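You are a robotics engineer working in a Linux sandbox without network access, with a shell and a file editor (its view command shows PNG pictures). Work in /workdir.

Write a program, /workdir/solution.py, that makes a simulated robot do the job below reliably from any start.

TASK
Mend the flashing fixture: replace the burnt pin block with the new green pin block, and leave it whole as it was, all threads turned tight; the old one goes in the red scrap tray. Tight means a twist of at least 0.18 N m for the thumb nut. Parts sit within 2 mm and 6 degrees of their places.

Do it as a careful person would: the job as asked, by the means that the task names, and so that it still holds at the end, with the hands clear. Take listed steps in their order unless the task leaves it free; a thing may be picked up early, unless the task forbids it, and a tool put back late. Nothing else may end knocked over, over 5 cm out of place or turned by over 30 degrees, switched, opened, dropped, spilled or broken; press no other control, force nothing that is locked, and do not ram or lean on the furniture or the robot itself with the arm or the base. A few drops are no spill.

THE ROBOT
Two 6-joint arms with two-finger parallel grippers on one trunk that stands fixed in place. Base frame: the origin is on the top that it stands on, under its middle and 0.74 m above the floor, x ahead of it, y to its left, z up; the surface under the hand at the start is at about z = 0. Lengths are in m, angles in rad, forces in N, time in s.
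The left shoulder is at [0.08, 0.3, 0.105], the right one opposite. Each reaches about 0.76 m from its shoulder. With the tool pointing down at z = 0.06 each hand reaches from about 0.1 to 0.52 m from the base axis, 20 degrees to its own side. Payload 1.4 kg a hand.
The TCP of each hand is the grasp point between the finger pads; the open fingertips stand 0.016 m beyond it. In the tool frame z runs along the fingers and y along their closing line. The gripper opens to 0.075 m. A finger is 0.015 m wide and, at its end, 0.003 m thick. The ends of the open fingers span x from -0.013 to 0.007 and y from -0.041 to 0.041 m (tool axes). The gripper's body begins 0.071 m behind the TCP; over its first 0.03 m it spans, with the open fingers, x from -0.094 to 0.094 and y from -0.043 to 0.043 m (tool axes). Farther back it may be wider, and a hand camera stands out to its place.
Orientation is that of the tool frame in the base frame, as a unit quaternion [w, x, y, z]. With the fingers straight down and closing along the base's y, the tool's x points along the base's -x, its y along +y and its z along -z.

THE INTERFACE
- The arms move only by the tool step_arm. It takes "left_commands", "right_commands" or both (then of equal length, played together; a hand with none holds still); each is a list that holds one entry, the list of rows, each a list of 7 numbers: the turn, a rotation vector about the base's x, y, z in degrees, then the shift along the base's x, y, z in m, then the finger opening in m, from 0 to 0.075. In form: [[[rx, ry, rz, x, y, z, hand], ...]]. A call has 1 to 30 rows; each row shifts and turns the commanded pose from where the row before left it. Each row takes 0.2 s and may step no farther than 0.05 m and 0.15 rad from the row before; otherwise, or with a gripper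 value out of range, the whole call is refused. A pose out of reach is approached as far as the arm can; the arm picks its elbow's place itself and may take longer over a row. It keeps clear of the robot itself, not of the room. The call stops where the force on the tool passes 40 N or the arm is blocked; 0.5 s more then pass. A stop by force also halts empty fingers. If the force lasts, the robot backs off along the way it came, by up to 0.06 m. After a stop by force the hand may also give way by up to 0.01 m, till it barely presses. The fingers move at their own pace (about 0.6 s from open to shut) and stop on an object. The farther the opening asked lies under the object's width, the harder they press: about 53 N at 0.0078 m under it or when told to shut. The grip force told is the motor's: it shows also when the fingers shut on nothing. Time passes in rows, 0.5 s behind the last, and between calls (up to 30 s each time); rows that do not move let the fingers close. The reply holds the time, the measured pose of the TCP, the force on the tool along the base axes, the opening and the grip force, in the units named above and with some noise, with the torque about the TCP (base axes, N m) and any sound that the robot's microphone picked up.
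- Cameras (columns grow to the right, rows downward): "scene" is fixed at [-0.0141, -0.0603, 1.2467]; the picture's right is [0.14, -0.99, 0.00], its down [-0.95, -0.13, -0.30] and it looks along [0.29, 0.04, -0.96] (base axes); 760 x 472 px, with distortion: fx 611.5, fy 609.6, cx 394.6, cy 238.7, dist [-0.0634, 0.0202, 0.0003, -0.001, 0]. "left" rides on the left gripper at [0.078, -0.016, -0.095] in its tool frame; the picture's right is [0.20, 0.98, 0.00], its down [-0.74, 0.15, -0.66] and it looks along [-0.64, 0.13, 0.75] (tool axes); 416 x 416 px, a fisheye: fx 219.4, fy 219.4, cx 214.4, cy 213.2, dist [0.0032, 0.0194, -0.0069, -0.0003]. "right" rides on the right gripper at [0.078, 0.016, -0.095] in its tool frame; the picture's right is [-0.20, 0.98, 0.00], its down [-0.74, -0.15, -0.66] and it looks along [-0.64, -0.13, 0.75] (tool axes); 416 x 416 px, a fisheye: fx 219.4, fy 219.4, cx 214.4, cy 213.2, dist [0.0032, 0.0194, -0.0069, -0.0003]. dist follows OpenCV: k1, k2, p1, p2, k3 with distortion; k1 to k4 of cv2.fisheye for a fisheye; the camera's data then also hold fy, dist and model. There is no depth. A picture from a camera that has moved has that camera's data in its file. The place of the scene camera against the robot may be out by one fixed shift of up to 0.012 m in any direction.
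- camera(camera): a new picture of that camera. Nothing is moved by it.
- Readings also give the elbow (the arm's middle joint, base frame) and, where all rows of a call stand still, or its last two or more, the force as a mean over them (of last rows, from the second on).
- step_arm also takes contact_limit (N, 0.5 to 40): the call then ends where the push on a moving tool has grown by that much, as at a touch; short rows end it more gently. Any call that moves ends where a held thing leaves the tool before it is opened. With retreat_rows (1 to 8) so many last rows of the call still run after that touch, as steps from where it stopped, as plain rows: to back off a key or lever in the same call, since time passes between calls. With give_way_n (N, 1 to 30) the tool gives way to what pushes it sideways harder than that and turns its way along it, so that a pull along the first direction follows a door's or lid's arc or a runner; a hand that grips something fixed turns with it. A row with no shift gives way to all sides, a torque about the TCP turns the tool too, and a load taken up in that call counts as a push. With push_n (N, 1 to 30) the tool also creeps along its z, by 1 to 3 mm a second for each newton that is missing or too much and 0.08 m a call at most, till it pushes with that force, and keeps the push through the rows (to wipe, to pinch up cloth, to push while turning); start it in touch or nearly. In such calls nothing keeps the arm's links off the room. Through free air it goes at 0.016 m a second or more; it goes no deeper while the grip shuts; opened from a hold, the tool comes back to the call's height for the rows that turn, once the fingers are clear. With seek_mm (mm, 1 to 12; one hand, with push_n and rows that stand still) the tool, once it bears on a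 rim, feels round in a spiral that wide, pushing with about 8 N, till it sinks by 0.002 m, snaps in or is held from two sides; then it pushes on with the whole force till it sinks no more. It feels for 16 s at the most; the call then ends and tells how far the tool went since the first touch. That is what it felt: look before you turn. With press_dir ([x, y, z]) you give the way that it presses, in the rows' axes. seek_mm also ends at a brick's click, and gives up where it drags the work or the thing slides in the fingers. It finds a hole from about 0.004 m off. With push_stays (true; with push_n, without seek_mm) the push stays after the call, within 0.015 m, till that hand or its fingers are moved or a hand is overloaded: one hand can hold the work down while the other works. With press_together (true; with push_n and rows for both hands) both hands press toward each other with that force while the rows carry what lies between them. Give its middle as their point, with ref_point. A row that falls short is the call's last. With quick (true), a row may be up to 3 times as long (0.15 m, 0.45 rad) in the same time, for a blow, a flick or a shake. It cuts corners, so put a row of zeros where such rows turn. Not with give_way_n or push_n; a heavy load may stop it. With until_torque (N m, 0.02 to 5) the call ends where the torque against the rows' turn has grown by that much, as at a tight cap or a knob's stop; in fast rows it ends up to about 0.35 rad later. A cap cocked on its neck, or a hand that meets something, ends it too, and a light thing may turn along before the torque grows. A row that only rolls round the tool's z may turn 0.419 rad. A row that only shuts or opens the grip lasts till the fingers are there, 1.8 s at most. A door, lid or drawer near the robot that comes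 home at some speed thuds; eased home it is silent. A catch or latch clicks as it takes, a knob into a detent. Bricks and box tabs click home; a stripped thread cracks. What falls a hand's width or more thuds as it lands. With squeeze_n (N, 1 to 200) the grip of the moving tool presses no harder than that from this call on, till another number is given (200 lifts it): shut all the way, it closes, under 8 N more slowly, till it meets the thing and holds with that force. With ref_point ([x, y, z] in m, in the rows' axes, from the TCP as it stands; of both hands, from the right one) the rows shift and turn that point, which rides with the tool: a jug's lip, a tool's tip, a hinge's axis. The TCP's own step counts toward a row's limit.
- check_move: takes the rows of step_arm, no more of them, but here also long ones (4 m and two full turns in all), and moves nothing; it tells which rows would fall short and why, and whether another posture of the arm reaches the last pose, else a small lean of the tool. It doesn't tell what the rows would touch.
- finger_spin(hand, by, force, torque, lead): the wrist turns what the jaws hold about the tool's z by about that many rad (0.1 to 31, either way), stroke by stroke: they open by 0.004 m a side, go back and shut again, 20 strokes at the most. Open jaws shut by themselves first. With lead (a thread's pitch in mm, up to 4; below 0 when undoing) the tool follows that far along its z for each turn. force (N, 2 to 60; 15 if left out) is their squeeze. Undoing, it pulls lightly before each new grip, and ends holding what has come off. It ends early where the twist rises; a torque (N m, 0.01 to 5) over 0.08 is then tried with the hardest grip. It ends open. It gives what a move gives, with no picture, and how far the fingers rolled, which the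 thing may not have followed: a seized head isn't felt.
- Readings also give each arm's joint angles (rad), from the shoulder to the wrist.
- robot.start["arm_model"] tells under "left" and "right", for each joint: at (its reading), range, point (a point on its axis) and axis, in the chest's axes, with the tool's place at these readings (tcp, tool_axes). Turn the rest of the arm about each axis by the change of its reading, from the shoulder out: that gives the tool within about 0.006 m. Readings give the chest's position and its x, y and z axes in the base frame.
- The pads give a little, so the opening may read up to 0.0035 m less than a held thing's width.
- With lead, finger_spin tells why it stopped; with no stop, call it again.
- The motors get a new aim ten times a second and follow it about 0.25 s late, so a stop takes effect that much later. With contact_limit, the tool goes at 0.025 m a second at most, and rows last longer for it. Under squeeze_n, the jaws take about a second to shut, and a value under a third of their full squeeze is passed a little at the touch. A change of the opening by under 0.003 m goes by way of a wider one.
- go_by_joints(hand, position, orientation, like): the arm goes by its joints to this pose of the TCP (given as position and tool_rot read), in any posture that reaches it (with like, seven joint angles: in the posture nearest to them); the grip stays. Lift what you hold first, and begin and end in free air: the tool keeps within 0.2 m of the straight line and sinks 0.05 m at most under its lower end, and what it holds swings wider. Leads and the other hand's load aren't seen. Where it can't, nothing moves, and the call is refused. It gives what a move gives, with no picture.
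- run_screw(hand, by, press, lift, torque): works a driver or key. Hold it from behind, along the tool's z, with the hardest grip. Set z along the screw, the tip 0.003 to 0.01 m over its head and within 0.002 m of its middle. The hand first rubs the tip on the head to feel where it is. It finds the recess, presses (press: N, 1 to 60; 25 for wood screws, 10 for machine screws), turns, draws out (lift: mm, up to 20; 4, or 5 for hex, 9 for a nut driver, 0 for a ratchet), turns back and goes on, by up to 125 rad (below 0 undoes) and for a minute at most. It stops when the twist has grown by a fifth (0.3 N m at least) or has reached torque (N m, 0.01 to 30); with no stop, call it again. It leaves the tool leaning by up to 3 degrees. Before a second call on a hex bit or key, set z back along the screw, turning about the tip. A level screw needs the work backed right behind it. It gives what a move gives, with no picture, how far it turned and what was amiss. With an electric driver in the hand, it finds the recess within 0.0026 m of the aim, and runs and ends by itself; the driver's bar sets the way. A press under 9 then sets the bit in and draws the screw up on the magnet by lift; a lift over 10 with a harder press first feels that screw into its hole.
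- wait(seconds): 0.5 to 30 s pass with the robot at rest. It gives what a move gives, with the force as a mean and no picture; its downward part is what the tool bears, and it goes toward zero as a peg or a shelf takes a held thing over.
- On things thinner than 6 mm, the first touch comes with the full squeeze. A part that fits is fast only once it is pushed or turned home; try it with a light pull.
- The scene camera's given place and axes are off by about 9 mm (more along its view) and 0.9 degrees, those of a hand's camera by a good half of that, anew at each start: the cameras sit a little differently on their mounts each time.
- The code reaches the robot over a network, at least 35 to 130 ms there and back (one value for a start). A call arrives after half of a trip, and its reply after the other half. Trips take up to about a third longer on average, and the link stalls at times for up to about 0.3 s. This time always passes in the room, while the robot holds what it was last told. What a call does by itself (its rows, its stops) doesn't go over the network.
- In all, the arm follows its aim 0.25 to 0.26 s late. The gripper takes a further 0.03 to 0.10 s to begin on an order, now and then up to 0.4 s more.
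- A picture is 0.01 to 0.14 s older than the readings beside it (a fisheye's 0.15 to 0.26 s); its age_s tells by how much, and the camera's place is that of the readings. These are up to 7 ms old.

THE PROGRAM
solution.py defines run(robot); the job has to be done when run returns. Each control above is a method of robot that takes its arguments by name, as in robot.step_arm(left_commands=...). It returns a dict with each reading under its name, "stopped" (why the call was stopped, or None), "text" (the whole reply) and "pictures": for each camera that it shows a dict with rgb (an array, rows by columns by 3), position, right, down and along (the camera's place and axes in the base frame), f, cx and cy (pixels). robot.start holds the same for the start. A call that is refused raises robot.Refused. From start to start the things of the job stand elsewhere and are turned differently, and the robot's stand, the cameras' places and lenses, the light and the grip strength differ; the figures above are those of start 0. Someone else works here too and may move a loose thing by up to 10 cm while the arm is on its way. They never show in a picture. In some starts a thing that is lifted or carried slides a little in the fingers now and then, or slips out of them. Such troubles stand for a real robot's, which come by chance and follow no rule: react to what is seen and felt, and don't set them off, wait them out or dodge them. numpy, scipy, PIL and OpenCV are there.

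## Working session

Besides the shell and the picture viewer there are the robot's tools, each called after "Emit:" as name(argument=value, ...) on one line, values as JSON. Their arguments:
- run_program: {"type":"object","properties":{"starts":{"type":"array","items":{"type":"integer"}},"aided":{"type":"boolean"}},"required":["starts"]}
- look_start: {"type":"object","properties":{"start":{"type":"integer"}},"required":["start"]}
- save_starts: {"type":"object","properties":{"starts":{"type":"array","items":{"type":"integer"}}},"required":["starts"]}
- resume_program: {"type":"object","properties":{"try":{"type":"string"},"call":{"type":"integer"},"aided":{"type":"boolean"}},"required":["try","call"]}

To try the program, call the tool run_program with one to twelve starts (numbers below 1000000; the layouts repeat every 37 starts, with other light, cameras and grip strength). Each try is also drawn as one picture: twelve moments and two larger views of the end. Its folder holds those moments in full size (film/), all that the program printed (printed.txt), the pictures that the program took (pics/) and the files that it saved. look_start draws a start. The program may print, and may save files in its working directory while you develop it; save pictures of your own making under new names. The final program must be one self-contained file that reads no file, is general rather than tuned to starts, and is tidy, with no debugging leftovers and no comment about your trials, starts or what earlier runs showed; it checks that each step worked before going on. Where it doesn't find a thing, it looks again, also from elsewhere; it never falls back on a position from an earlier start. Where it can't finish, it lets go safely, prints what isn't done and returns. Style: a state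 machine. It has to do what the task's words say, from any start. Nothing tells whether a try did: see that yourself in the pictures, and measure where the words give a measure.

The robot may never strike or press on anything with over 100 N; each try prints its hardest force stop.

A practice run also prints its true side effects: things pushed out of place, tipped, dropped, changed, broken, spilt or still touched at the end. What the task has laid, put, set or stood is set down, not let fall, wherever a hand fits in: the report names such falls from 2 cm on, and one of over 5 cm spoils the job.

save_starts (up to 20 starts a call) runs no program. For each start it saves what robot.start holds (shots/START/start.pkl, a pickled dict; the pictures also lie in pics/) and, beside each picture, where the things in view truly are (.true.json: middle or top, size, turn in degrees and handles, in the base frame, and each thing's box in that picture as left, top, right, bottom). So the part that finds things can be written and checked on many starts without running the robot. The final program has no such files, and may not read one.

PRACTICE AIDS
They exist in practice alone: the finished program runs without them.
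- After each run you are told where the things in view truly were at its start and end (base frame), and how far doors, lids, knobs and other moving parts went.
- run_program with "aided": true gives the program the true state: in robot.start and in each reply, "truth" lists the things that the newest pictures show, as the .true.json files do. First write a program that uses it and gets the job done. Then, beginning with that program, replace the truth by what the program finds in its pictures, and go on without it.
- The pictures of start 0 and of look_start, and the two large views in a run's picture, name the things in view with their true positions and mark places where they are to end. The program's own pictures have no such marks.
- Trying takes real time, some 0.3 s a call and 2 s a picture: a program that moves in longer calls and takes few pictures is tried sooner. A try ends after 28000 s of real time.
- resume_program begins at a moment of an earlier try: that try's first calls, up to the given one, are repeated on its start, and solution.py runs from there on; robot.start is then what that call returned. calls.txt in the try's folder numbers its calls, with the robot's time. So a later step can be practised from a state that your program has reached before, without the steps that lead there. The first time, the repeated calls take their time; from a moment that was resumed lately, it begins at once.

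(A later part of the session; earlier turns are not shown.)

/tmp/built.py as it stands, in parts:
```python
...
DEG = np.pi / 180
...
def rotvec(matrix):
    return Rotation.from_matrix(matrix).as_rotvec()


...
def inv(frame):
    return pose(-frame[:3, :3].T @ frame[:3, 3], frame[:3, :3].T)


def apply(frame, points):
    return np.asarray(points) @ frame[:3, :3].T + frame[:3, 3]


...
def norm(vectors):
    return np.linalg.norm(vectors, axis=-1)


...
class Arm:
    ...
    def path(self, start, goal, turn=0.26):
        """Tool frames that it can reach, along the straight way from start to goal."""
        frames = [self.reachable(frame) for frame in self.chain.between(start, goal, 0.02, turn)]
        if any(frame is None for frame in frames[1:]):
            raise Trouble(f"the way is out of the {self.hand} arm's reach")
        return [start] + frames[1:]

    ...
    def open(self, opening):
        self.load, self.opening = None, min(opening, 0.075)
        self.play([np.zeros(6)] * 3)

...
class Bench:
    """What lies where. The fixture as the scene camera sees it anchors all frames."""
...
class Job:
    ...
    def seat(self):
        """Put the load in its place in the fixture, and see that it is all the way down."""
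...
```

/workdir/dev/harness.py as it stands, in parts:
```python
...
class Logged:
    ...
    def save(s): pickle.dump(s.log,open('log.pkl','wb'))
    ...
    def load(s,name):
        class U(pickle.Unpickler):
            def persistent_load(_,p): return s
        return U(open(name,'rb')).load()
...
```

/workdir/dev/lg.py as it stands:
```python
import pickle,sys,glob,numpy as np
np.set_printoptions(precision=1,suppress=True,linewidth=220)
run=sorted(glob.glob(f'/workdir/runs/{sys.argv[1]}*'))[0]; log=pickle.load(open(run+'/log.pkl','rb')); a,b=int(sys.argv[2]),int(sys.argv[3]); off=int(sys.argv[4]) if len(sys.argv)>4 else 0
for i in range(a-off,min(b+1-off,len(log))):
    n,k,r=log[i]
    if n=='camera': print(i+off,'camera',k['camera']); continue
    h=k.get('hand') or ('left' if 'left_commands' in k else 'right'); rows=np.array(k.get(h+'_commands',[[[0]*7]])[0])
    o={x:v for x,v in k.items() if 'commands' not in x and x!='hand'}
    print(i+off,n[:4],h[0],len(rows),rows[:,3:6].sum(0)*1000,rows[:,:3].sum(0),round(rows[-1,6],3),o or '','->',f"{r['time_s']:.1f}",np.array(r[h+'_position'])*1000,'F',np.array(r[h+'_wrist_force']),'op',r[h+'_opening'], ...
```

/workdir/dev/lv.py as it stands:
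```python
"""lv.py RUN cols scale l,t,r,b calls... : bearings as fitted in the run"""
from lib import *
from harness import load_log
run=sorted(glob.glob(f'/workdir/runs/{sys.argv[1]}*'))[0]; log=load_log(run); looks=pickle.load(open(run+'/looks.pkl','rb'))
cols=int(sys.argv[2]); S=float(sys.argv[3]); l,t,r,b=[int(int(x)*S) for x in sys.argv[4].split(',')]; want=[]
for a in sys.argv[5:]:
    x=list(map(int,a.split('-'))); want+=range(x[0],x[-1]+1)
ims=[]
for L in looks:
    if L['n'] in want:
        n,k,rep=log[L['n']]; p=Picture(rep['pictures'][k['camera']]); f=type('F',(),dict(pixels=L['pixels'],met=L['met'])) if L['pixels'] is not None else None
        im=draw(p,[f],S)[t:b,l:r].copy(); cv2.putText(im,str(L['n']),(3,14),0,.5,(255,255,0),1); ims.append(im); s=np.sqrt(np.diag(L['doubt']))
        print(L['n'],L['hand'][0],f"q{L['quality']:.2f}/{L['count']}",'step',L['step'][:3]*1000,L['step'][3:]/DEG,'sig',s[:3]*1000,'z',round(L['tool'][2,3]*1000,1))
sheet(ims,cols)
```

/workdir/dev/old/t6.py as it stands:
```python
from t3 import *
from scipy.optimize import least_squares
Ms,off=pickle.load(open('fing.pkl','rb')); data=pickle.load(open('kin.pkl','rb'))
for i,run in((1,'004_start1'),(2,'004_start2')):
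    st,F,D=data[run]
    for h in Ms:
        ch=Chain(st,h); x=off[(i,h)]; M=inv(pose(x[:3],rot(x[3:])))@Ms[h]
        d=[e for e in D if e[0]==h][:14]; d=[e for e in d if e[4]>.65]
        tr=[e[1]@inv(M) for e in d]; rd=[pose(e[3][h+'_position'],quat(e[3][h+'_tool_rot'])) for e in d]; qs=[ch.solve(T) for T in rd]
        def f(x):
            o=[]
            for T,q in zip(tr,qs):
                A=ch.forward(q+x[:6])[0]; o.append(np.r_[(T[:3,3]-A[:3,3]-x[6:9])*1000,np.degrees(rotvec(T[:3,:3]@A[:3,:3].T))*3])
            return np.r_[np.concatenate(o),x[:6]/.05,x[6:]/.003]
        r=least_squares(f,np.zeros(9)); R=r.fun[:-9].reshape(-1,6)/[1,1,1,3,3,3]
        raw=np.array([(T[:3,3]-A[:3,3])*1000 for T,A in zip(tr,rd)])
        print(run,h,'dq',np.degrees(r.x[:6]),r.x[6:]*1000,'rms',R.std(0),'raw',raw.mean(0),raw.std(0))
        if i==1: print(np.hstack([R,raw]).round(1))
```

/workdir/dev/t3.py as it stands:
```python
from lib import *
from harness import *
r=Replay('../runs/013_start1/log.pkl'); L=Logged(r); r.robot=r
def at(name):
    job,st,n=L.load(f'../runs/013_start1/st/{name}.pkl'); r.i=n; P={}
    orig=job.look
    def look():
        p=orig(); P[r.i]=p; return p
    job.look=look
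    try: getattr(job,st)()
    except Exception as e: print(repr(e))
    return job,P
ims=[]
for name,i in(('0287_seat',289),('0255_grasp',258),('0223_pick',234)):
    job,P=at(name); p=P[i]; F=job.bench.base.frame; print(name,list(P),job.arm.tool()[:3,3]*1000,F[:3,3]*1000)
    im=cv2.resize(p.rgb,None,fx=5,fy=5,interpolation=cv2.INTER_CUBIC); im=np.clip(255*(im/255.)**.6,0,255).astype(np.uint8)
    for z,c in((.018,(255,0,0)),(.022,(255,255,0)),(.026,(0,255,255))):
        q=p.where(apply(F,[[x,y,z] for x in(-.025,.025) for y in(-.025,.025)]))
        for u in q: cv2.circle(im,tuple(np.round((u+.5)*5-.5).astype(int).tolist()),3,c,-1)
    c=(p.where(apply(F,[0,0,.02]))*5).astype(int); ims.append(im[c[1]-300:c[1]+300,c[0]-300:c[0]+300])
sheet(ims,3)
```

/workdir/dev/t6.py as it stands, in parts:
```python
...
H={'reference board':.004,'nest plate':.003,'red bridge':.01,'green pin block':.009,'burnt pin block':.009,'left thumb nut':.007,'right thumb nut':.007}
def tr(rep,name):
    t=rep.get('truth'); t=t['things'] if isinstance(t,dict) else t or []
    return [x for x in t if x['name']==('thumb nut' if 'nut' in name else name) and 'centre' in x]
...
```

View /workdir/v/a.png

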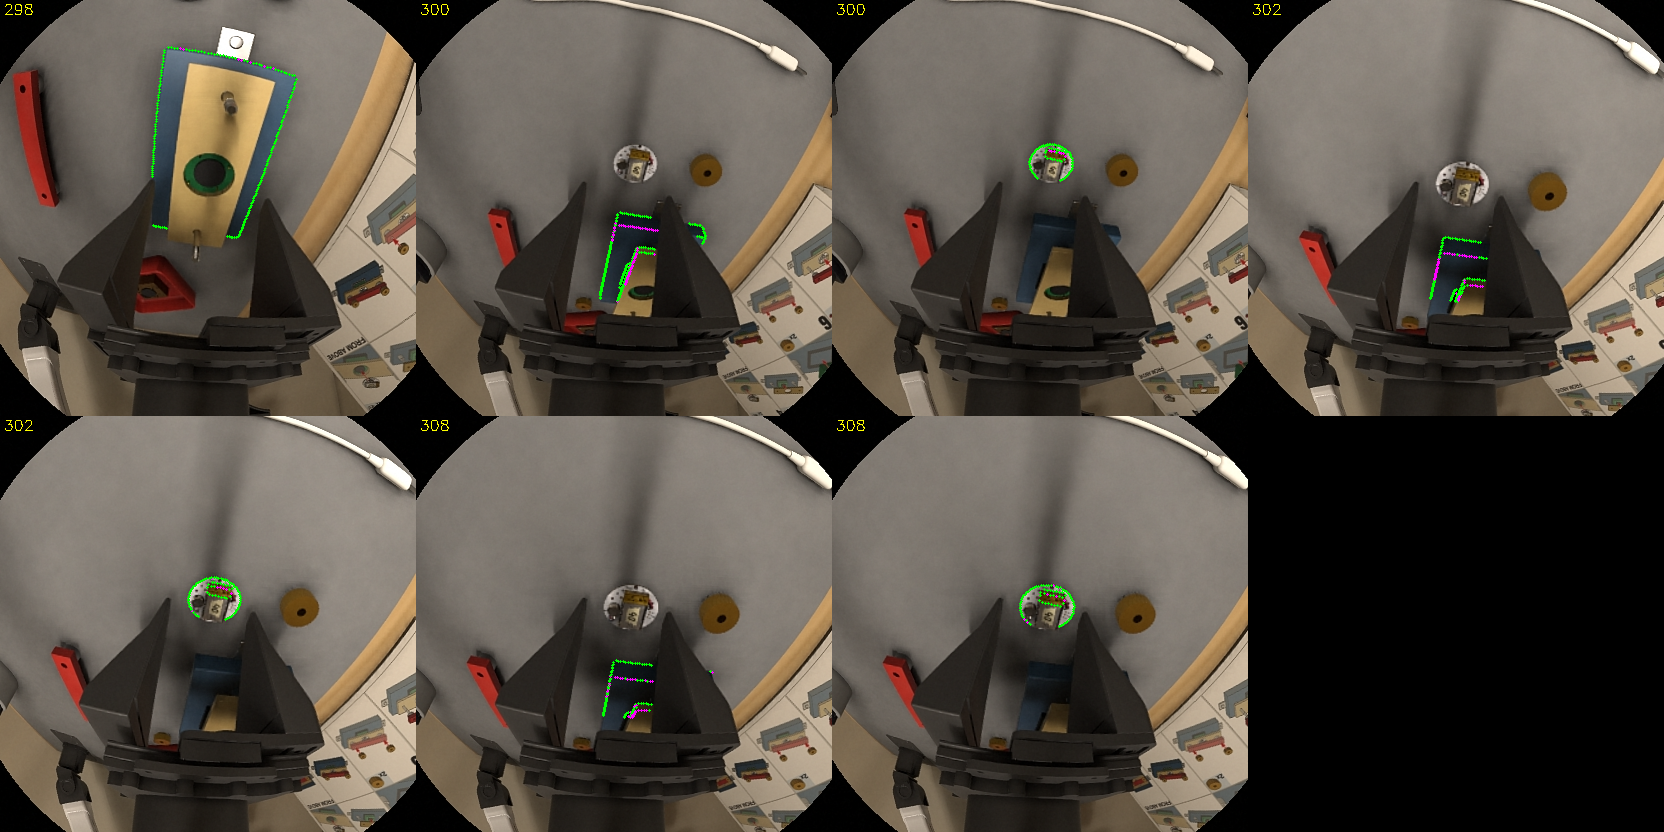

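```bash
cd /workdir; ls runs/018_start13/film; for r in runs/018_*; do echo ${r:9} $(grep -B1 -E "pick . (reference board|nest plate)" $r/trace.txt | awk '/lower/{z=$5} /pick/{if(z!="")printf "%s:%s(%s%s%s) ", substr($4,1,3), z, $7,$8,$9; z=""}'); done
```

```text
00_0s.png
01_23s.png
02_55s.png
03_90s.png
04_119s.png
05_159s.png
06_200s.png
07_253s.png
08_320s.png
09_418s.png
10_520s.png
11_634s.png
start13 ref:-0.9([350.0,40.0,41.0]) nes:-0.8([254.0,34.0,3.0]) ref:5.9([310.0,175.0,4.0]) ref:7.0([310.0,175.0,4.0]) ref:6.8([310.0,175.0,4.0]) ref:6.7([310.0,175.0,4.0]) ref:7.9([310.0,175.0,4.0])
start14 ref:-1.6([300.0,40.0,41.0]) nes:-0.6([201.0,45.0,3.0]) ref:0.1([131.0,46.0,4.0]) ref:-0.5([301.0,40.0,41.0]) ref:-1.2([332.0,49.0,35.0])
start15 ref:-0.9([350.0,-10.0,41.0]) nes:-0.6([255.0,-11.0,3.0]) ref:-1.7([270.0,116.0,4.0]) ref:0.3([356.0,-12.0,42.0])
start16 ref:-1.6([300.0,-60.0,41.0]) nes:-0.6([192.0,-59.0,3.0]) ref:0.4([236.0,67.0,4.0]) ref:-0.2([302.0,-59.0,42.0])
start17 ref:-0.6([300.0,40.0,41.0])
start18 ref:0.0([350.0,-10.0,41.0]) nes:0.5([243.0,-11.0,3.0]) ref:-1.0([285.0,-138.0,4.0]) ref:-0.7([352.0,-9.0,41.0])
start19 ref:-2.0([300.0,40.0,41.0]) nes:-1.1([201.0,-29.0,3.0]) ref:-2.3([366.0,170.0,4.0])
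start20 ref:-1.6([350.0,40.0,41.0]) nes:-0.8([249.0,40.0,3.0]) ref:-0.7([292.0,-88.0,4.0])
start21 ref:-0.9([300.0,-10.0,41.0]) nes:-0.7([198.0,-5.0,3.0]) ref:-1.7([171.0,-134.0,4.0])
start22 ref:-0.1([300.0,40.0,41.0]) nes:0.1([192.0,43.0,3.0]) ref:-1.2([207.0,-81.0,4.0])
start23 ref:-0.5([300.0,40.0,41.0]) nes:-0.3([206.0,34.0,3.0]) ref:-2.3([234.0,163.0,4.0])
start24 ref:-0.6([350.0,-60.0,41.0]) nes:-0.2([247.0,-20.0,3.0])
```

View /workdir/runs/018_start13/film.png

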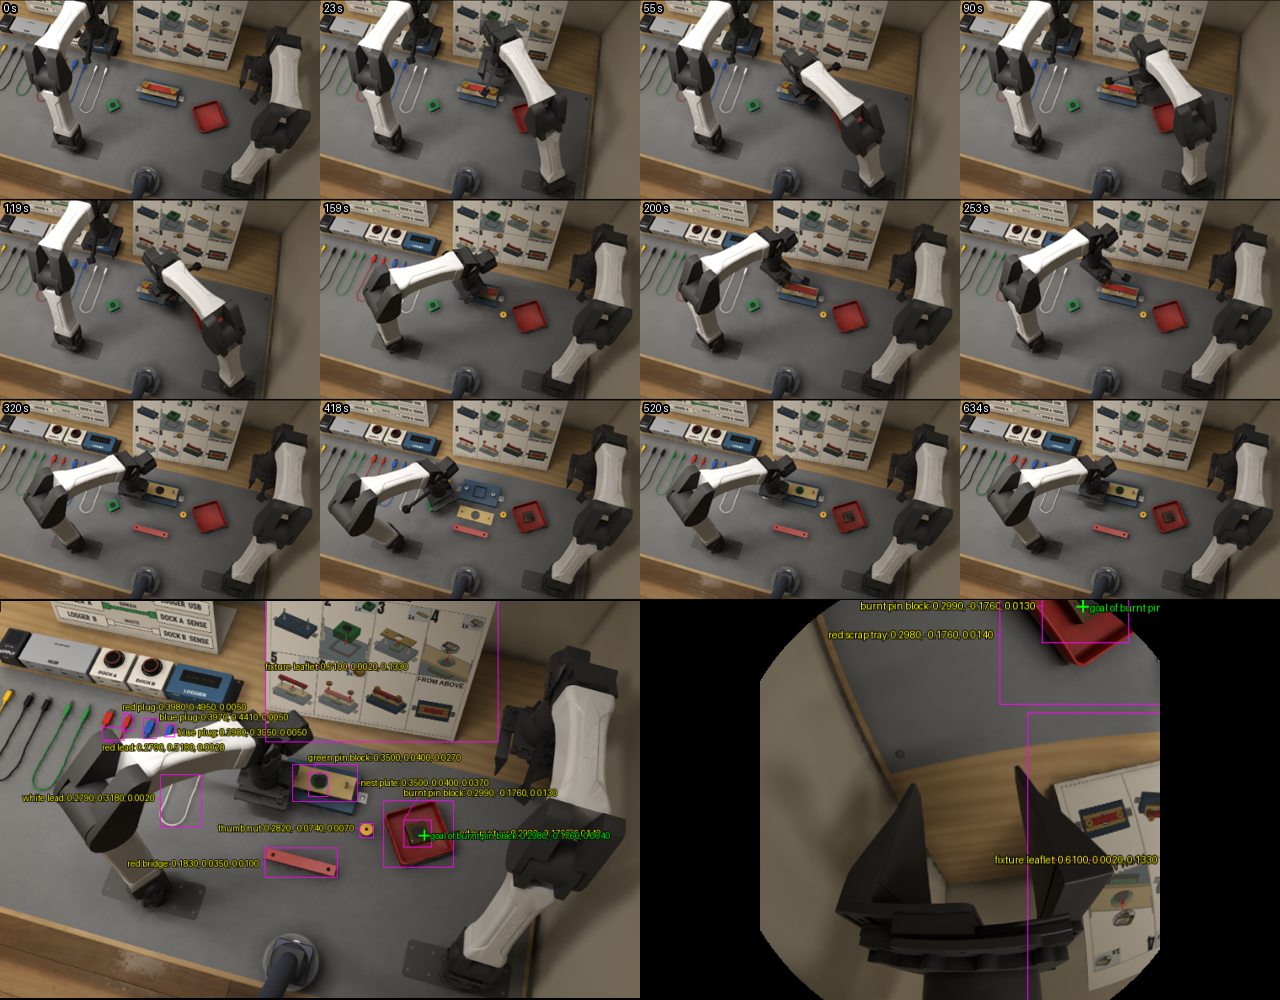

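```bash
cd /workdir; python3 - <<'EOF'
from PIL import Image
import glob
ims=[]
def c(f,b,s=4): 
    im=Image.open(f).convert('RGB'); return im.crop(b).resize(((b[2]-b[0])*s,(b[3]-b[1])*s),Image.LANCZOS).point(lambda v:min(255,int(255*(v/255)**0.55)))
print(Image.open('runs/018_start13/film/10_520s.png').size)
R='runs/018_start13/film/'
ims=[c(R+'10_520s.png',(200,100,400,250)),c(R+'09_418s.png',(140,110,340,260)),c(R+'10_520s.png',(440,50,640,200)),c(R+'08_320s.png',(220,100,420,250))]
W=Image.new('RGB',(1600,1200))
for k,i in enumerate(ims): W.paste(i,(800*(k%2),600*(k//2)))
W.save('v/a.png')
EOF
```

```text
(640, 400)
```

View /workdir/v/a.png

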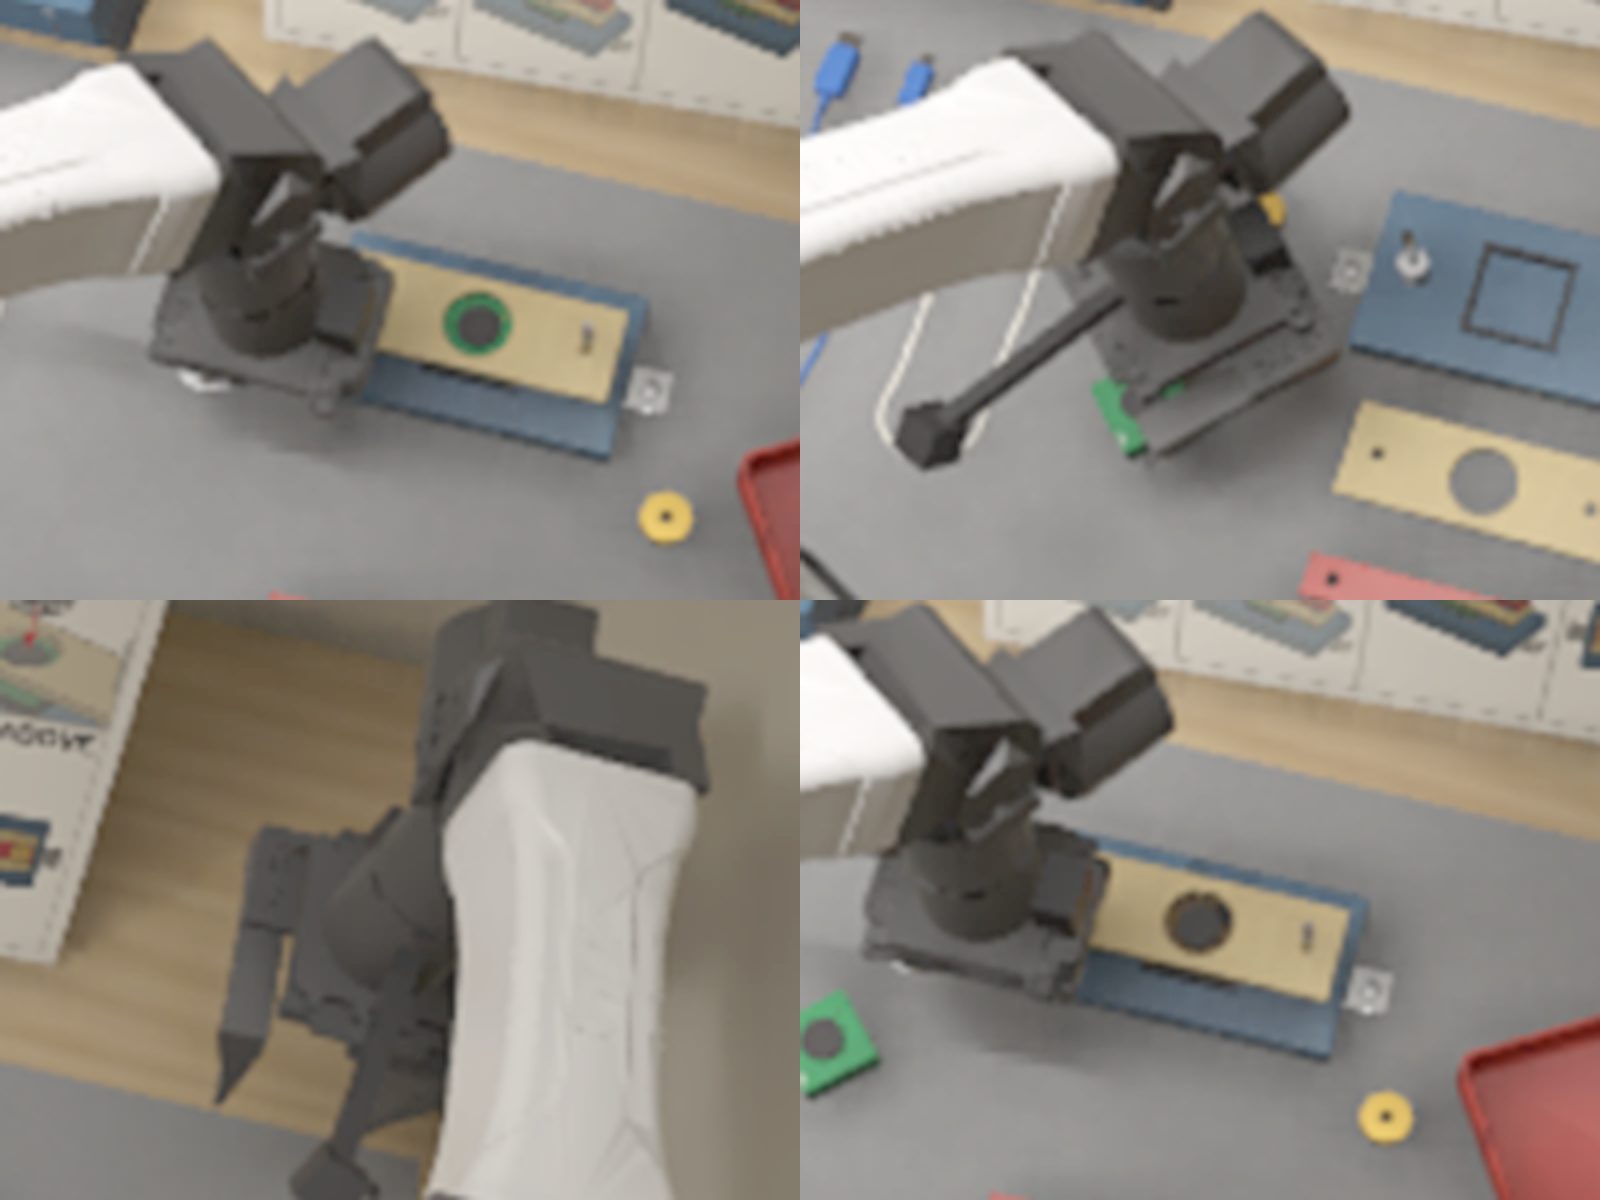

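```bash
cd /workdir/dev; python3 lg.py 018_start17 221 261 | cut -c1-150; python3 - <<'EOF'
from lib import *
from t6 import tr,H
run='../runs/018_start17'; log=pickle.load(open(run+'/log.pkl','rb')); looks=pickle.load(open(run+'/looks.pkl','rb'))
F=np.array(tr(log[0][2],'nest plate')[0]['centre'])*[1,1,0]; base=looks[0]['parts'][0][1]
for l in looks:
    if l['load'] and 'green' in l['load']:
        t=tr(log[l['n']][2],l['load'])[0]; b=inv(base)@l['tool']@l['hold']; c=apply(b,[0,0,.009])
        print(l['n'],'believed',c*1000,rotvec(b[:3,:3])/DEG,'true',(np.array(t['centre'])-F)*1000,t['yaw'],t['tilt'],'hold',l['hold'][:3,3]*1000,round(l['quality'],2),l['count'])
print(log[261][2]['text'][:600])
EOF
python3 lv.py 018_start17 4 1.3 60,20,360,340 224-258 >/dev/null
```

```text
221 step l 1 [ 0.1 -0.5  0.3] [-0.1 -0.   0.2] 0.062  -> 415.4 [174.8 223.2  24.9] F [-0.2  1.7  0.6] op 0.0619   
222 step l 6 [0. 0. 0.] [0. 0. 0.] 0.0 {'squeeze_n': 40} -> 417.8 [174.8 223.1  25. ] F [-0.4  0.2  0.1] op 0.041   
223 step l 4 [-0.1  0.  11.6] [-0.   0.  -0.2] 0.0 {'contact_limit': 14} -> 419.2 [176.9 222.1  35.3] F [-0.2  1.2 -2.4] op 0.041   
224 camera left
225 step l 30 [ 118.6 -190.1   40.5] [   1.    -4.4 -108.6] 0.0  -> 426.4 [292.6  34.4  79.3] F [-0.2 -0.3  0.7] op 0.041   
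226 step l 2 [  0.1  -0.1 -16. ] [ 0.  0. -0.] 0.0  -> 427.4 [294.   32.4  63.8] F [0.3 0.8 1. ] op 0.041   
227 camera left
228 step l 3 [ -1.   -2.9 -13. ] [ 0.   0.2 -0.2] 0.0  -> 428.7 [293.9  30.3  50.8] F [-0.1  0.1  0.6] op 0.041   
229 step l 1 [-1.1 -0.2 -1.6] [ 0.  -0.3 -0.5] 0.0  -> 429.5 [292.6  29.4  48.8] F [ 0.1 -0.5  0.5] op 0.041   
230 camera left
231 step l 1 [-0.9  0.7 -0.5] [-0.2 -0.3 -0.1] 0.0  -> 430.5 [291.   30.4  45.2] F [ 2.5 -1.4  0.1] op 0.041   
232 step l 1 [0.2 0.  2. ] [-0.2 -0.3 -0.1] 0.0  -> 431.2 [291.5  30.2  46.6] F [ 1.9 -2.7 -0.2] op 0.041   
233 step l 1 [-0.2  0.1  1.1] [ 0.1 -0.1 -0.1] 0.0  -> 432.0 [291.3  30.2  47.7] F [ 0.7 -1.6  0. ] op 0.041   
234 camera left
235 step l 1 [0.1 0.3 1.1] [ 0.2 -0.1  0. ] 0.0  -> 432.9 [290.7  29.5  48.4] F [ 1.4 -0.7 -1. ] op 0.041   
236 step l 1 [0.5 0.8 0.6] [ 0.2 -0.   0.2] 0.0  -> 433.7 [291.9  28.3  50.3] F [-0.8  1.6 -1.5] op 0.041   
237 step l 1 [-0.4  1.6 -0.7] [0.4 0.1 0.2] 0.0  -> 434.5 [291.5  29.6  49.8] F [ 1.  -1.5 -0.4] op 0.041   
238 step l 1 [-0.1  0.7 -0.4] [0.2 0.  0.2] 0.0  -> 435.3 [291.4  30.5  49.9] F [-0.7  0.9 -1.5] op 0.041   
239 camera left
240 step l 1 [ 0.4  1.2 -0.4] [ 0.2 -0.1  0.1] 0.0  -> 436.5 [292.3  31.3  49.8] F [-0.5 -0.4 -0.2] op 0.041   
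241 step l 1 [-0.2  0.6 -0.4] [-0.1  0.1  0.1] 0.0  -> 437.2 [292.1  32.4  49.1] F [-0.1 -0.6 -0.4] op 0.041   
242 camera left
243 step l 10 [  0.4   0.3 -16.3] [ 0.2 -0.   0.2] 0.0 {'contact_limit': 4} -> 439.2 [290.7  34.1  46.5] F [-1.8  2.1 -0.5] op 0.041 stopped in row 5 
244 step l 8 [  1.6  -1.6 -13.5] [-0.3 -0.2  0.3] 0.0 {'contact_limit': 4} -> 440.5 [290.   33.5  46.5] F [ 1.2 -0.1  4.5] op 0.041 stopped in row 4 (
245 step l 8 [  2.3  -1.  -13.5] [-0.3 -0.3  0.4] 0.0 {'contact_limit': 7} -> 441.7 [290.7  34.3  46.5] F [-1.6  2.5 -0.9] op 0.041 stopped in row 3 (
246 step l 8 [  1.6  -1.8 -13.5] [-0.1 -0.1  0.1] 0.0 {'contact_limit': 10} -> 443.3 [290.9  33.3  45.6] F [-0.2 -0.5  5. ] op 0.041 stopped in row 5 
247 step l 8 [  1.4  -0.8 -12.6] [-0.2  0.2  0. ] 0.0 {'contact_limit': 10} -> 444.9 [291.3  34.2  45.2] F [-0.1  0.2  2.6] op 0.041 stopped in row 5 
248 step l 8 [  1.   -1.7 -12.2] [-0.2  0.2 -0.1] 0.0 {'contact_limit': 13} -> 446.9 [291.3  34.1  45.2] F [ 0.8 -0.7  4.1] op 0.041 stopped in row 7 
249 camera left
250 step l 10 [0. 0. 0.] [0. 0. 0.] 0.0 {'push_n': 6, 'seek_mm': 3, 'press_dir': [0, 0, -1]} -> 464.4 [290.2  34.1  44.5] F [ 3.  -2.8  6.6] op 0.041 
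251 step l 7 [  0.1  -0.1 -11.9] [-0.  0. -0.] 0.0 {'contact_limit': 4} -> 465.8 [291.2  34.1  43.8] F [-1.5  2.1 -0.7] op 0.041 stopped in row 4 (lef
252 step l 7 [ -0.9  -0.1 -11.2] [-0.   0.3 -0. ] 0.0 {'contact_limit': 7} -> 467.2 [291.8  33.6  43.5] F [-2.7  1.4 -1.1] op 0.041 stopped in row 4 (
253 step l 7 [ -1.5   0.4 -10.9] [0.1 0.4 0.1] 0.0 {'contact_limit': 10} -> 468.6 [291.7  33.8  43.5] F [-2.   1.8 -0.5] op 0.041 stopped in row 4 (le
254 step l 7 [ -1.4   0.2 -10.9] [ 0.1  0.4 -0.1] 0.0 {'contact_limit': 13} -> 470.2 [291.5  34.3  42.9] F [-1.8  1.5  0.1] op 0.041 stopped in row 5 
255 camera left
256 step l 3 [0. 0. 0.] [0. 0. 0.] 0.062  -> 471.8 [291.8  33.9  43.7] F [0.  0.4 0.8] op 0.0619   
257 step l 5 [ 0.3 -0.3 30.9] [-0.1 -0.1 -0. ] 0.062  -> 473.4 [291.6  34.2  71.2] F [ 0.4  0.5 -1.6] op 0.0619   
258 camera left
259 step l 9 [-106.3    0.1  -12.4] [-0.7  3.1 -1.9] 0.07  -> 476.5 [185.3  36.   60.5] F [ 0.  -1.6  1.1] op 0.0702   
260 camera left
261 step l 8 [-96.8 -28.9  -0.5] [0.1 0.7 0.4] 0.07  -> 480.0 [94.9  9.  61. ] F [-0.5  1.5 -0.2] op 0.0702   
224 believed [-125.7   187.26   19.75] [ -0.87  -0.43 108.76] true [-124.  186.   20.] 19.0 1 hold [ 0.99  0.1  25.55] 0.95 160
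227 believed [ 1.62  2.52 50.31] [0.13 0.21 1.16] true [ 2.  2. 50.] -89.0 1 hold [ 1.35 -0.06 24.93] 0.88 282
230 believed [ 1.24 -0.96 35.73] [0.22 0.41 0.21] true [ 1. -1. 35.] -90.0 1 hold [ 1.53 -0.07 24.54] 0.91 271
234 believed [-0.15 -0.47 33.37] [-0.35  0.19 -0.03] true [ 0.  0. 33.] -90.0 1 hold [ 1.5  -0.03 24.62] 0.9 268
239 believed [-0.56 -1.8  35.53] [-0.32  0.1  -0.2 ] true [-1. -2. 35.] -90.0 1 hold [ 1.4  -0.03 24.7 ] 0.89 272
242 believed [-0.09 -0.29 35.03] [ 0.   -0.02 -0.28] true [ 0.  0. 35.] -90.0 1 hold [ 1.41 -0.   24.72] 0.89 270
249 believed [-0.81  2.23 31.56] [ 1.16 -0.34  0.3 ] true [-1.  3. 32.] -90.0 2 hold [ 1.56 -0.04 24.54] 0.91 264
255 believed [-0.38  1.52 28.64] [ 0.47 -2.35  0.35] true [-1.  2. 31.] -89.0 7 hold [ 0.96 -0.1  25.83] 0.86 261
time_s: 480.0
left_position: [0.0949, 0.009, 0.061]
left_tool_rot: [-0.002, 0.702, 0.712, -0.029]
left_wrist_force: [-0.5, 1.5, -0.2]
left_ft_torque: [0.04, -0.03, -0.02]
left_opening: 0.0702
left_gripper_force: 0.0
left_joint angles: [1.442, 0.243, 0.0, 1.803, 1.061, 1.524, -0.113]
left_elbow: [0.0708, 0.2173, 0.3609]
left hand out of reach, approached as far as the arm can: row 6 (row 6: the arm would meet the robot's body; short by 0.006 m and 0.0 rad)
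right_position: [0.4138, -0.3052, 0.1309]
right_tool_rot: [0.0, 0.038, 0.999, 0.002]
right_wrist_force: [-0.4, 0.3, 0.9]
right_ft_torque: [-
```

View /workdir/v/a.png

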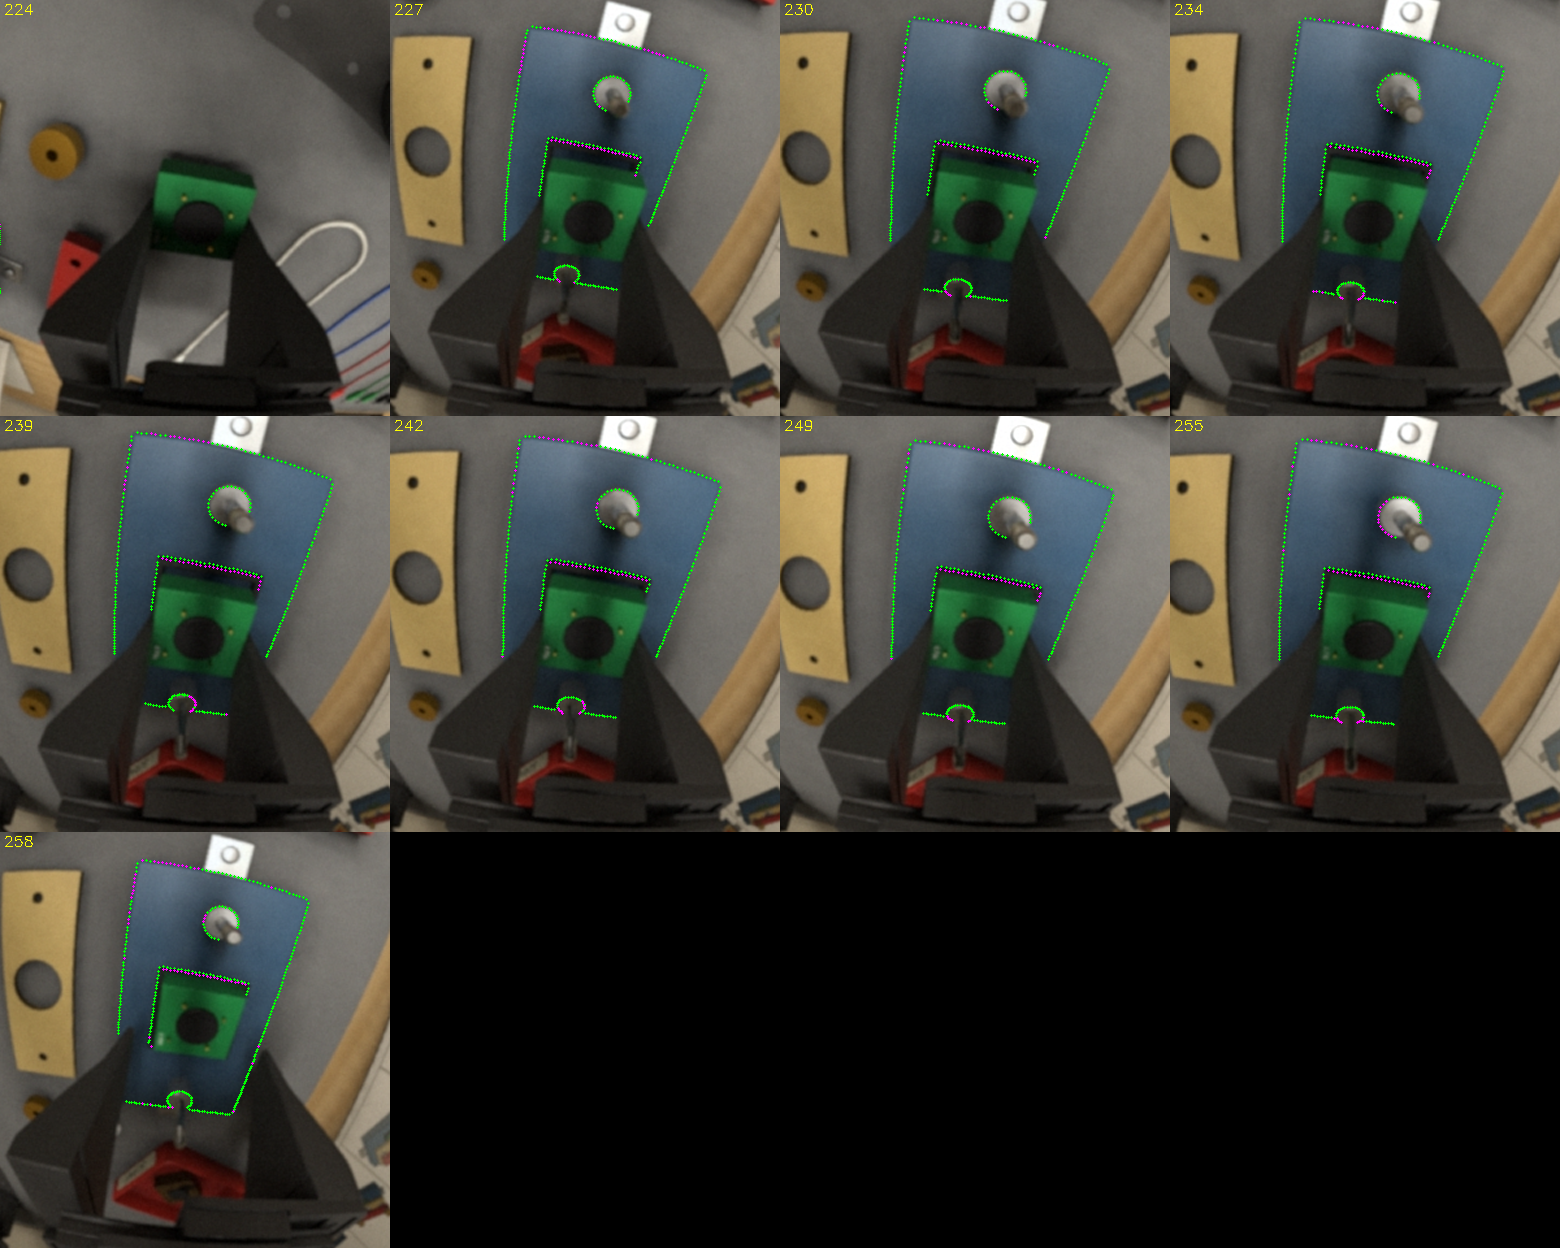

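```bash
cd /workdir/dev; cat > t10.py <<'EOF'
"""per seat: believed/true after lowering"""
from lib import *
from t6 import tr,H
import re
for run in sorted(glob.glob(f'../runs/{sys.argv[1]}*')):
    log=pickle.load(open(run+'/log.pkl','rb')); looks=pickle.load(open(run+'/looks.pkl','rb'))
    F=np.array(tr(log[0][2],'nest plate')[0]['centre'])*[1,1,0]; base=looks[0]['parts'][0][1]; B=Bench(); P={p.name:p for p in(B.new,*B.stack)}
    T=[l for l in open(run+('/trace.txt' if os.path.exists(run+'/trace.txt') else '/printed.txt')) if l.startswith('[')] if (os:=__import__('os')) else 0
    for a,b in zip(T,T[1:]):
        m=re.match(r'\[(\d+)\] seat (.) (.*?) \d+s/',a)
        if not m or sys.argv[2] not in m[3]: continue
        n0,n1=int(m[1]),int(re.match(r'\[(\d+)',b)[1]); name=m[3]; s=P[name].seat[:3,3]
        first=[i for i in range(n0,n1) if 'contact_limit' in log[i][1] and i>n0+2]
        if not first: continue
        L=[l for l in looks if n0<l['n']<=n1 and l['load']]; L=[l for l in L if l['n']<first[0]][-1:]+[l for l in L if l['n']>first[0]]; o=[]
        for l in L:
            c=apply(inv(base)@l['tool']@l['hold'],[0,0,H[name]]); t=min(tr(log[l['n']][2],name),key=lambda x:norm(np.array(x['centre'])-F-c)); e=(c-s-[0,0,H[name]])*1000; q=(np.array(t['centre'])-F-s-[0,0,H[name]])*1000
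            o.append(f"({e[0]:.1f} {e[1]:.1f} {e[2]:.1f}|{q[0]:.0f} {q[1]:.0f} {q[2]:.0f} t{t['tilt']})")
        t=min(tr(log[n1+2][2],name) or [t],key=lambda x:norm(np.array(x['centre'])-F-c)); q=(np.array(t['centre'])-F-s-[0,0,H[name]])*1000
        print(run[-2:],n0,m[2],name[:5],*o,f"-> {q[0]:.0f} {q[1]:.0f} {q[2]:.0f} y{t['yaw']:.0f} t{t['tilt']}")
EOF
python3 t10.py 018 board; python3 t10.py 018 green;python3 t10.py 018 plate;python3 t10.py 018 bridge;python3 t10.py 018 nut
```

```text
14 303 l refer (-0.3 0.7 9.0|-1 1 9 t0) (-0.2 -0.5 -1.5|-1 1 0 t1) -> 1 0 0 y-90 t3
14 351 l refer (0.0 -0.8 6.6|1 0 7 t4) (-0.5 1.3 0.6|-1 2 2 t4) -> 5 0 1 y-90 t4
15 337 l refer (1.9 -2.3 8.8|2 -2 9 t0) (1.0 0.4 1.2|1 0 1 t3) -> 4 1 1 y-89 t4
15 390 l refer (-0.3 -0.0 6.7|0 -1 7 t1) (-0.5 -1.1 0.6|0 -1 1 t1) -> 1 -2 0 y-90 t3
16 344 r refer (-0.1 0.9 7.7|1 1 8 t0) (1.2 1.3 1.6|2 2 1 t2) -> 2 1 0 y-89 t3
16 377 r refer (-0.7 0.2 6.8|0 0 7 t1) (-0.4 0.0 -0.7|0 0 -1 t0) -> 1 0 0 y-88 t0
18 354 r refer (-0.6 0.1 7.6|0 1 7 t1) (-0.5 0.7 1.6|0 2 1 t1) -> 2 2 0 y-90 t3
18 402 r refer (-0.0 0.5 7.4|1 1 7 t3) (0.3 0.0 0.5|1 0 0 t2) -> 1 0 0 y-89 t3
19 327 l refer (-0.1 -0.8 7.2|0 0 7 t1) (0.5 -0.6 -0.5|1 0 0 t0) -> 1 0 0 y-88 t0
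20 296 r refer (-0.3 0.7 7.2|0 1 7 t1) (0.3 0.9 0.7|0 1 1 t0) -> 1 1 0 y-89 t0
21 306 r refer (0.4 0.1 6.3|1 1 7 t1) (-0.2 -1.1 1.1|0 -1 2 t1) -> 0 0 0 y-90 t0
22 319 r refer (-0.6 -1.0 7.2|-1 -1 7 t1) (-0.0 0.8 -0.4|-1 1 0 t1) -> 0 0 0 y-90 t0
23 290 l refer (-0.3 -0.3 7.9|0 -1 7 t1) (-0.5 0.4 0.4|0 1 0 t2) -> 0 0 0 y-85 t0
13 235 l green (0.1 -0.7 7.8|0 -1 8 t0) (0.8 0.3 -0.4|0 0 0 t0) -> 0 0 0 y-90 t0
14 217 r green (-0.4 0.6 9.5|-1 0 9 t1) (0.3 0.2 0.5|0 0 1 t1) -> 0 0 0 y-90 t0
15 246 l green (-0.1 -0.5 7.6|0 -1 7 t0) (2.5 -3.0 5.4|2 -3 5 t2) (0.6 0.6 1.7|0 0 2 t3) -> 0 0 0 y-90 t0
16 271 l green (0.8 0.2 7.6|1 -1 7 t0) (0.8 0.2 0.4|0 0 1 t0) -> 0 0 0 y-90 t0
17 224 l green (-0.1 -0.3 8.0|0 0 8 t1) (-0.8 2.2 4.6|-1 3 5 t2) (-0.4 1.5 1.6|-1 2 4 t7) -> 0 3 3 y-89 t7
18 272 l green (-0.4 0.3 9.1|-1 0 9 t0) (0.8 0.2 -0.0|0 0 0 t0) -> 0 0 0 y-90 t0
19 228 l green (0.3 0.5 7.4|0 1 7 t0) (0.3 -0.6 0.2|0 0 0 t0) -> 0 0 0 y-90 t0
20 219 l green (-0.5 -0.1 9.4|-1 0 9 t0) (0.6 0.3 0.0|0 0 0 t0) -> 0 0 0 y-90 t0
21 217 r green (-0.5 -0.9 6.5|-1 -1 6 t0) (0.9 -0.4 0.5|0 0 1 t0) -> 0 0 0 y-90 t0
22 232 l green (0.4 0.5 7.0|0 0 6 t0) (-0.1 -0.0 1.0|0 0 0 t0) -> 0 0 0 y-91 t0
23 205 r green (1.0 1.0 8.6|1 1 7 t1) (0.2 0.1 1.1|0 0 1 t0) -> 0 0 0 y-90 t0
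24 255 r green (0.6 0.2 8.7|0 0 8 t0) (1.0 -0.0 -0.0|0 0 0 t0) -> 0 0 0 y-90 t0
13 273 l nest  (0.2 -0.6 41.0|0 0 42 t0) (-0.4 0.2 -0.2|0 0 -0 t0) -> 0 0 -0 y-90 t0
14 258 l nest  (0.7 -0.2 40.3|0 0 41 t0) (-0.2 0.3 0.2|0 0 -0 t0) -> 0 0 -0 y-90 t0
15 282 l nest  (-0.7 1.0 41.1|-1 1 41 t1) (0.1 -0.1 0.4|0 0 -0 t0) -> 0 0 -0 y-90 t0
16 299 r nest  (0.7 -0.5 41.2|1 1 42 t0) (0.3 -1.2 -0.1|0 0 -0 t0) -> 0 0 -0 y-90 t0
18 317 r nest  (0.6 -0.2 41.6|1 1 42 t0) (0.2 0.7 0.5|0 0 -0 t0) -> 0 0 -0 y-90 t0
19 264 l nest  (0.2 -0.6 41.0|0 -1 41 t0) (-0.0 0.5 22.7|0 1 23 t1) (0.7 0.4 22.9|0 1 23 t1) (0.2 0.3 23.1|0 1 23 t4) -> 0 1 53 y-89 t1
19 290 l nest  (0.7 0.3 40.6|0 1 40 t0) (0.2 0.3 0.2|0 0 -0 t0) -> 0 0 -0 y-90 t0
20 261 l nest  (0.2 -0.5 41.1|0 0 41 t0) (0.4 0.0 0.1|0 0 -0 t0) -> 0 0 -0 y-90 t0
21 261 r nest  (0.4 0.8 41.9|0 1 42 t1) (-0.2 -0.1 22.7|0 0 23 t0) (-0.1 -0.0 0.3|0 0 -0 t0) -> 0 0 -0 y-90 t0
22 277 l nest  (0.0 0.1 41.3|0 1 41 t0) (0.2 -0.1 0.4|0 0 -0 t0) -> 0 0 -0 y-90 t0
23 249 l nest  (-0.2 0.1 41.6|0 0 42 t0) (0.3 0.0 0.6|0 0 -0 t0) -> 0 0 -0 y-90 t0
15 415 l red b (-0.5 -0.1 33.9|0 -1 34 t2) (-0.3 0.1 -0.3|0 0 0 t1) -> 0 0 0 y-90 t1
16 406 r red b (-0.0 0.1 34.9|1 0 35 t1) (-0.4 -0.3 -0.2|0 0 0 t1) -> 0 0 0 y-90 t0
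18 437 r red b (-0.1 -0.5 34.9|1 -1 34 t0) (-0.1 0.3 1.1|0 0 1 t0) -> 0 0 0 y-90 t0
19 358 l red b (-0.5 -0.6 35.7|0 0 35 t1) (0.1 -0.2 -0.8|0 0 0 t1) -> 0 0 0 y-90 t0
20 336 l red b (-0.1 -0.9 33.8|1 -1 33 t1) (-0.5 0.2 0.2|0 0 0 t0) -> 0 0 0 y-90 t0
21 338 r red b (-0.6 -1.3 35.4|0 -2 34 t1) (-0.3 -0.1 -0.4|0 0 0 t1) -> 0 0 0 y-90 t0
22 362 l red b (1.1 0.3 37.1|1 0 36 t1) (0.1 0.0 -0.2|0 0 0 t1) -> 0 0 0 y-90 t0
23 330 l red b (-0.0 -2.3 35.0|0 -2 34 t0) (-0.6 -0.2 -0.4|0 0 0 t0) -> 0 0 0 y-90 t0
15 456 l left  (-0.5 0.2 10.1|0 0 9 t1) (-0.3 0.2 1.2|0 0 -0 t0) -> 0 0 -0 y-87 t0
15 547 r right (-0.1 -0.7 11.1|-1 0 12 t1) (0.5 -0.4 -0.7|0 0 -0 t0) -> 0 0 -0 y94 t0
16 437 l left  (0.7 -0.5 8.6|1 -1 9 t0) (-0.5 0.3 -0.2|0 -0 -0 t0) -> 0 -0 -0 y-89 t0
16 516 r right (0.5 0.5 10.5|1 1 11 t0) (-0.1 -0.4 -0.6|0 -0 -0 t0) -> 0 -0 -0 y173 t0
18 465 l left  (0.5 0.1 11.2|1 0 11 t0) (-0.0 0.2 0.0|0 0 -0 t0) -> 0 0 -0 y45 t0
18 550 r right (0.2 0.4 9.6|0 0 9 t1) (-0.1 0.7 0.5|0 0 -0 t0) -> 0 0 -0 y-116 t0
19 388 l left  (0.2 0.2 9.4|2 0 10 t1) (-0.8 0.2 -0.0|0 0 -0 t0) -> 0 0 -0 y12 t0
19 466 l right (0.2 -0.4 9.8|1 0 10 t0) (-0.7 -0.2 -0.4|0 0 -0 t0) -> 0 0 -0 y-54 t0
20 362 l left  (-0.3 0.5 9.8|0 0 10 t0) (-0.6 0.4 -0.2|0 0 -0 t0) -> 0 0 -0 y-39 t0
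20 432 r right (0.4 -0.8 10.3|0 0 11 t0) (-0.0 -0.5 -0.3|0 0 -0 t0) -> 0 0 -0 y-125 t0
21 380 l left  (-0.1 0.1 9.3|0 -1 10 t1) (-0.2 1.5 -0.6|0 0 -0 t0) -> 0 0 -0 y107 t0
21 445 l right (0.5 0.2 8.6|1 1 6 t1) (-1.1 -1.1 2.5|0 0 -0 t0) (-0.9 -1.2 3.7|0 0 -0 t0) (-0.8 -0.4 1.9|0 0 -0 t0) -> 0 0 -0 y16 t0
22 405 l left  (-0.0 -0.1 10.5|0 -1 10 t1) (0.5 0.5 -0.4|0 0 -0 t0) -> 0 0 -0 y-72 t0
22 481 r right (-0.7 0.1 9.5|-1 1 10 t1) (0.1 -0.5 -0.6|0 0 -0 t0) -> 0 0 -0 y-87 t0
23 368 l left  (-0.7 -0.3 10.5|-1 0 10 t1) (0.3 -0.0 0.4|0 0 -0 t0) -> 0 0 -0 y-74 t0
23 432 r right (-0.6 -0.2 8.9|-1 1 9 t0) (0.5 -0.7 0.1|0 0 -0 t0) -> 0 0 -0 y-47 t0
```

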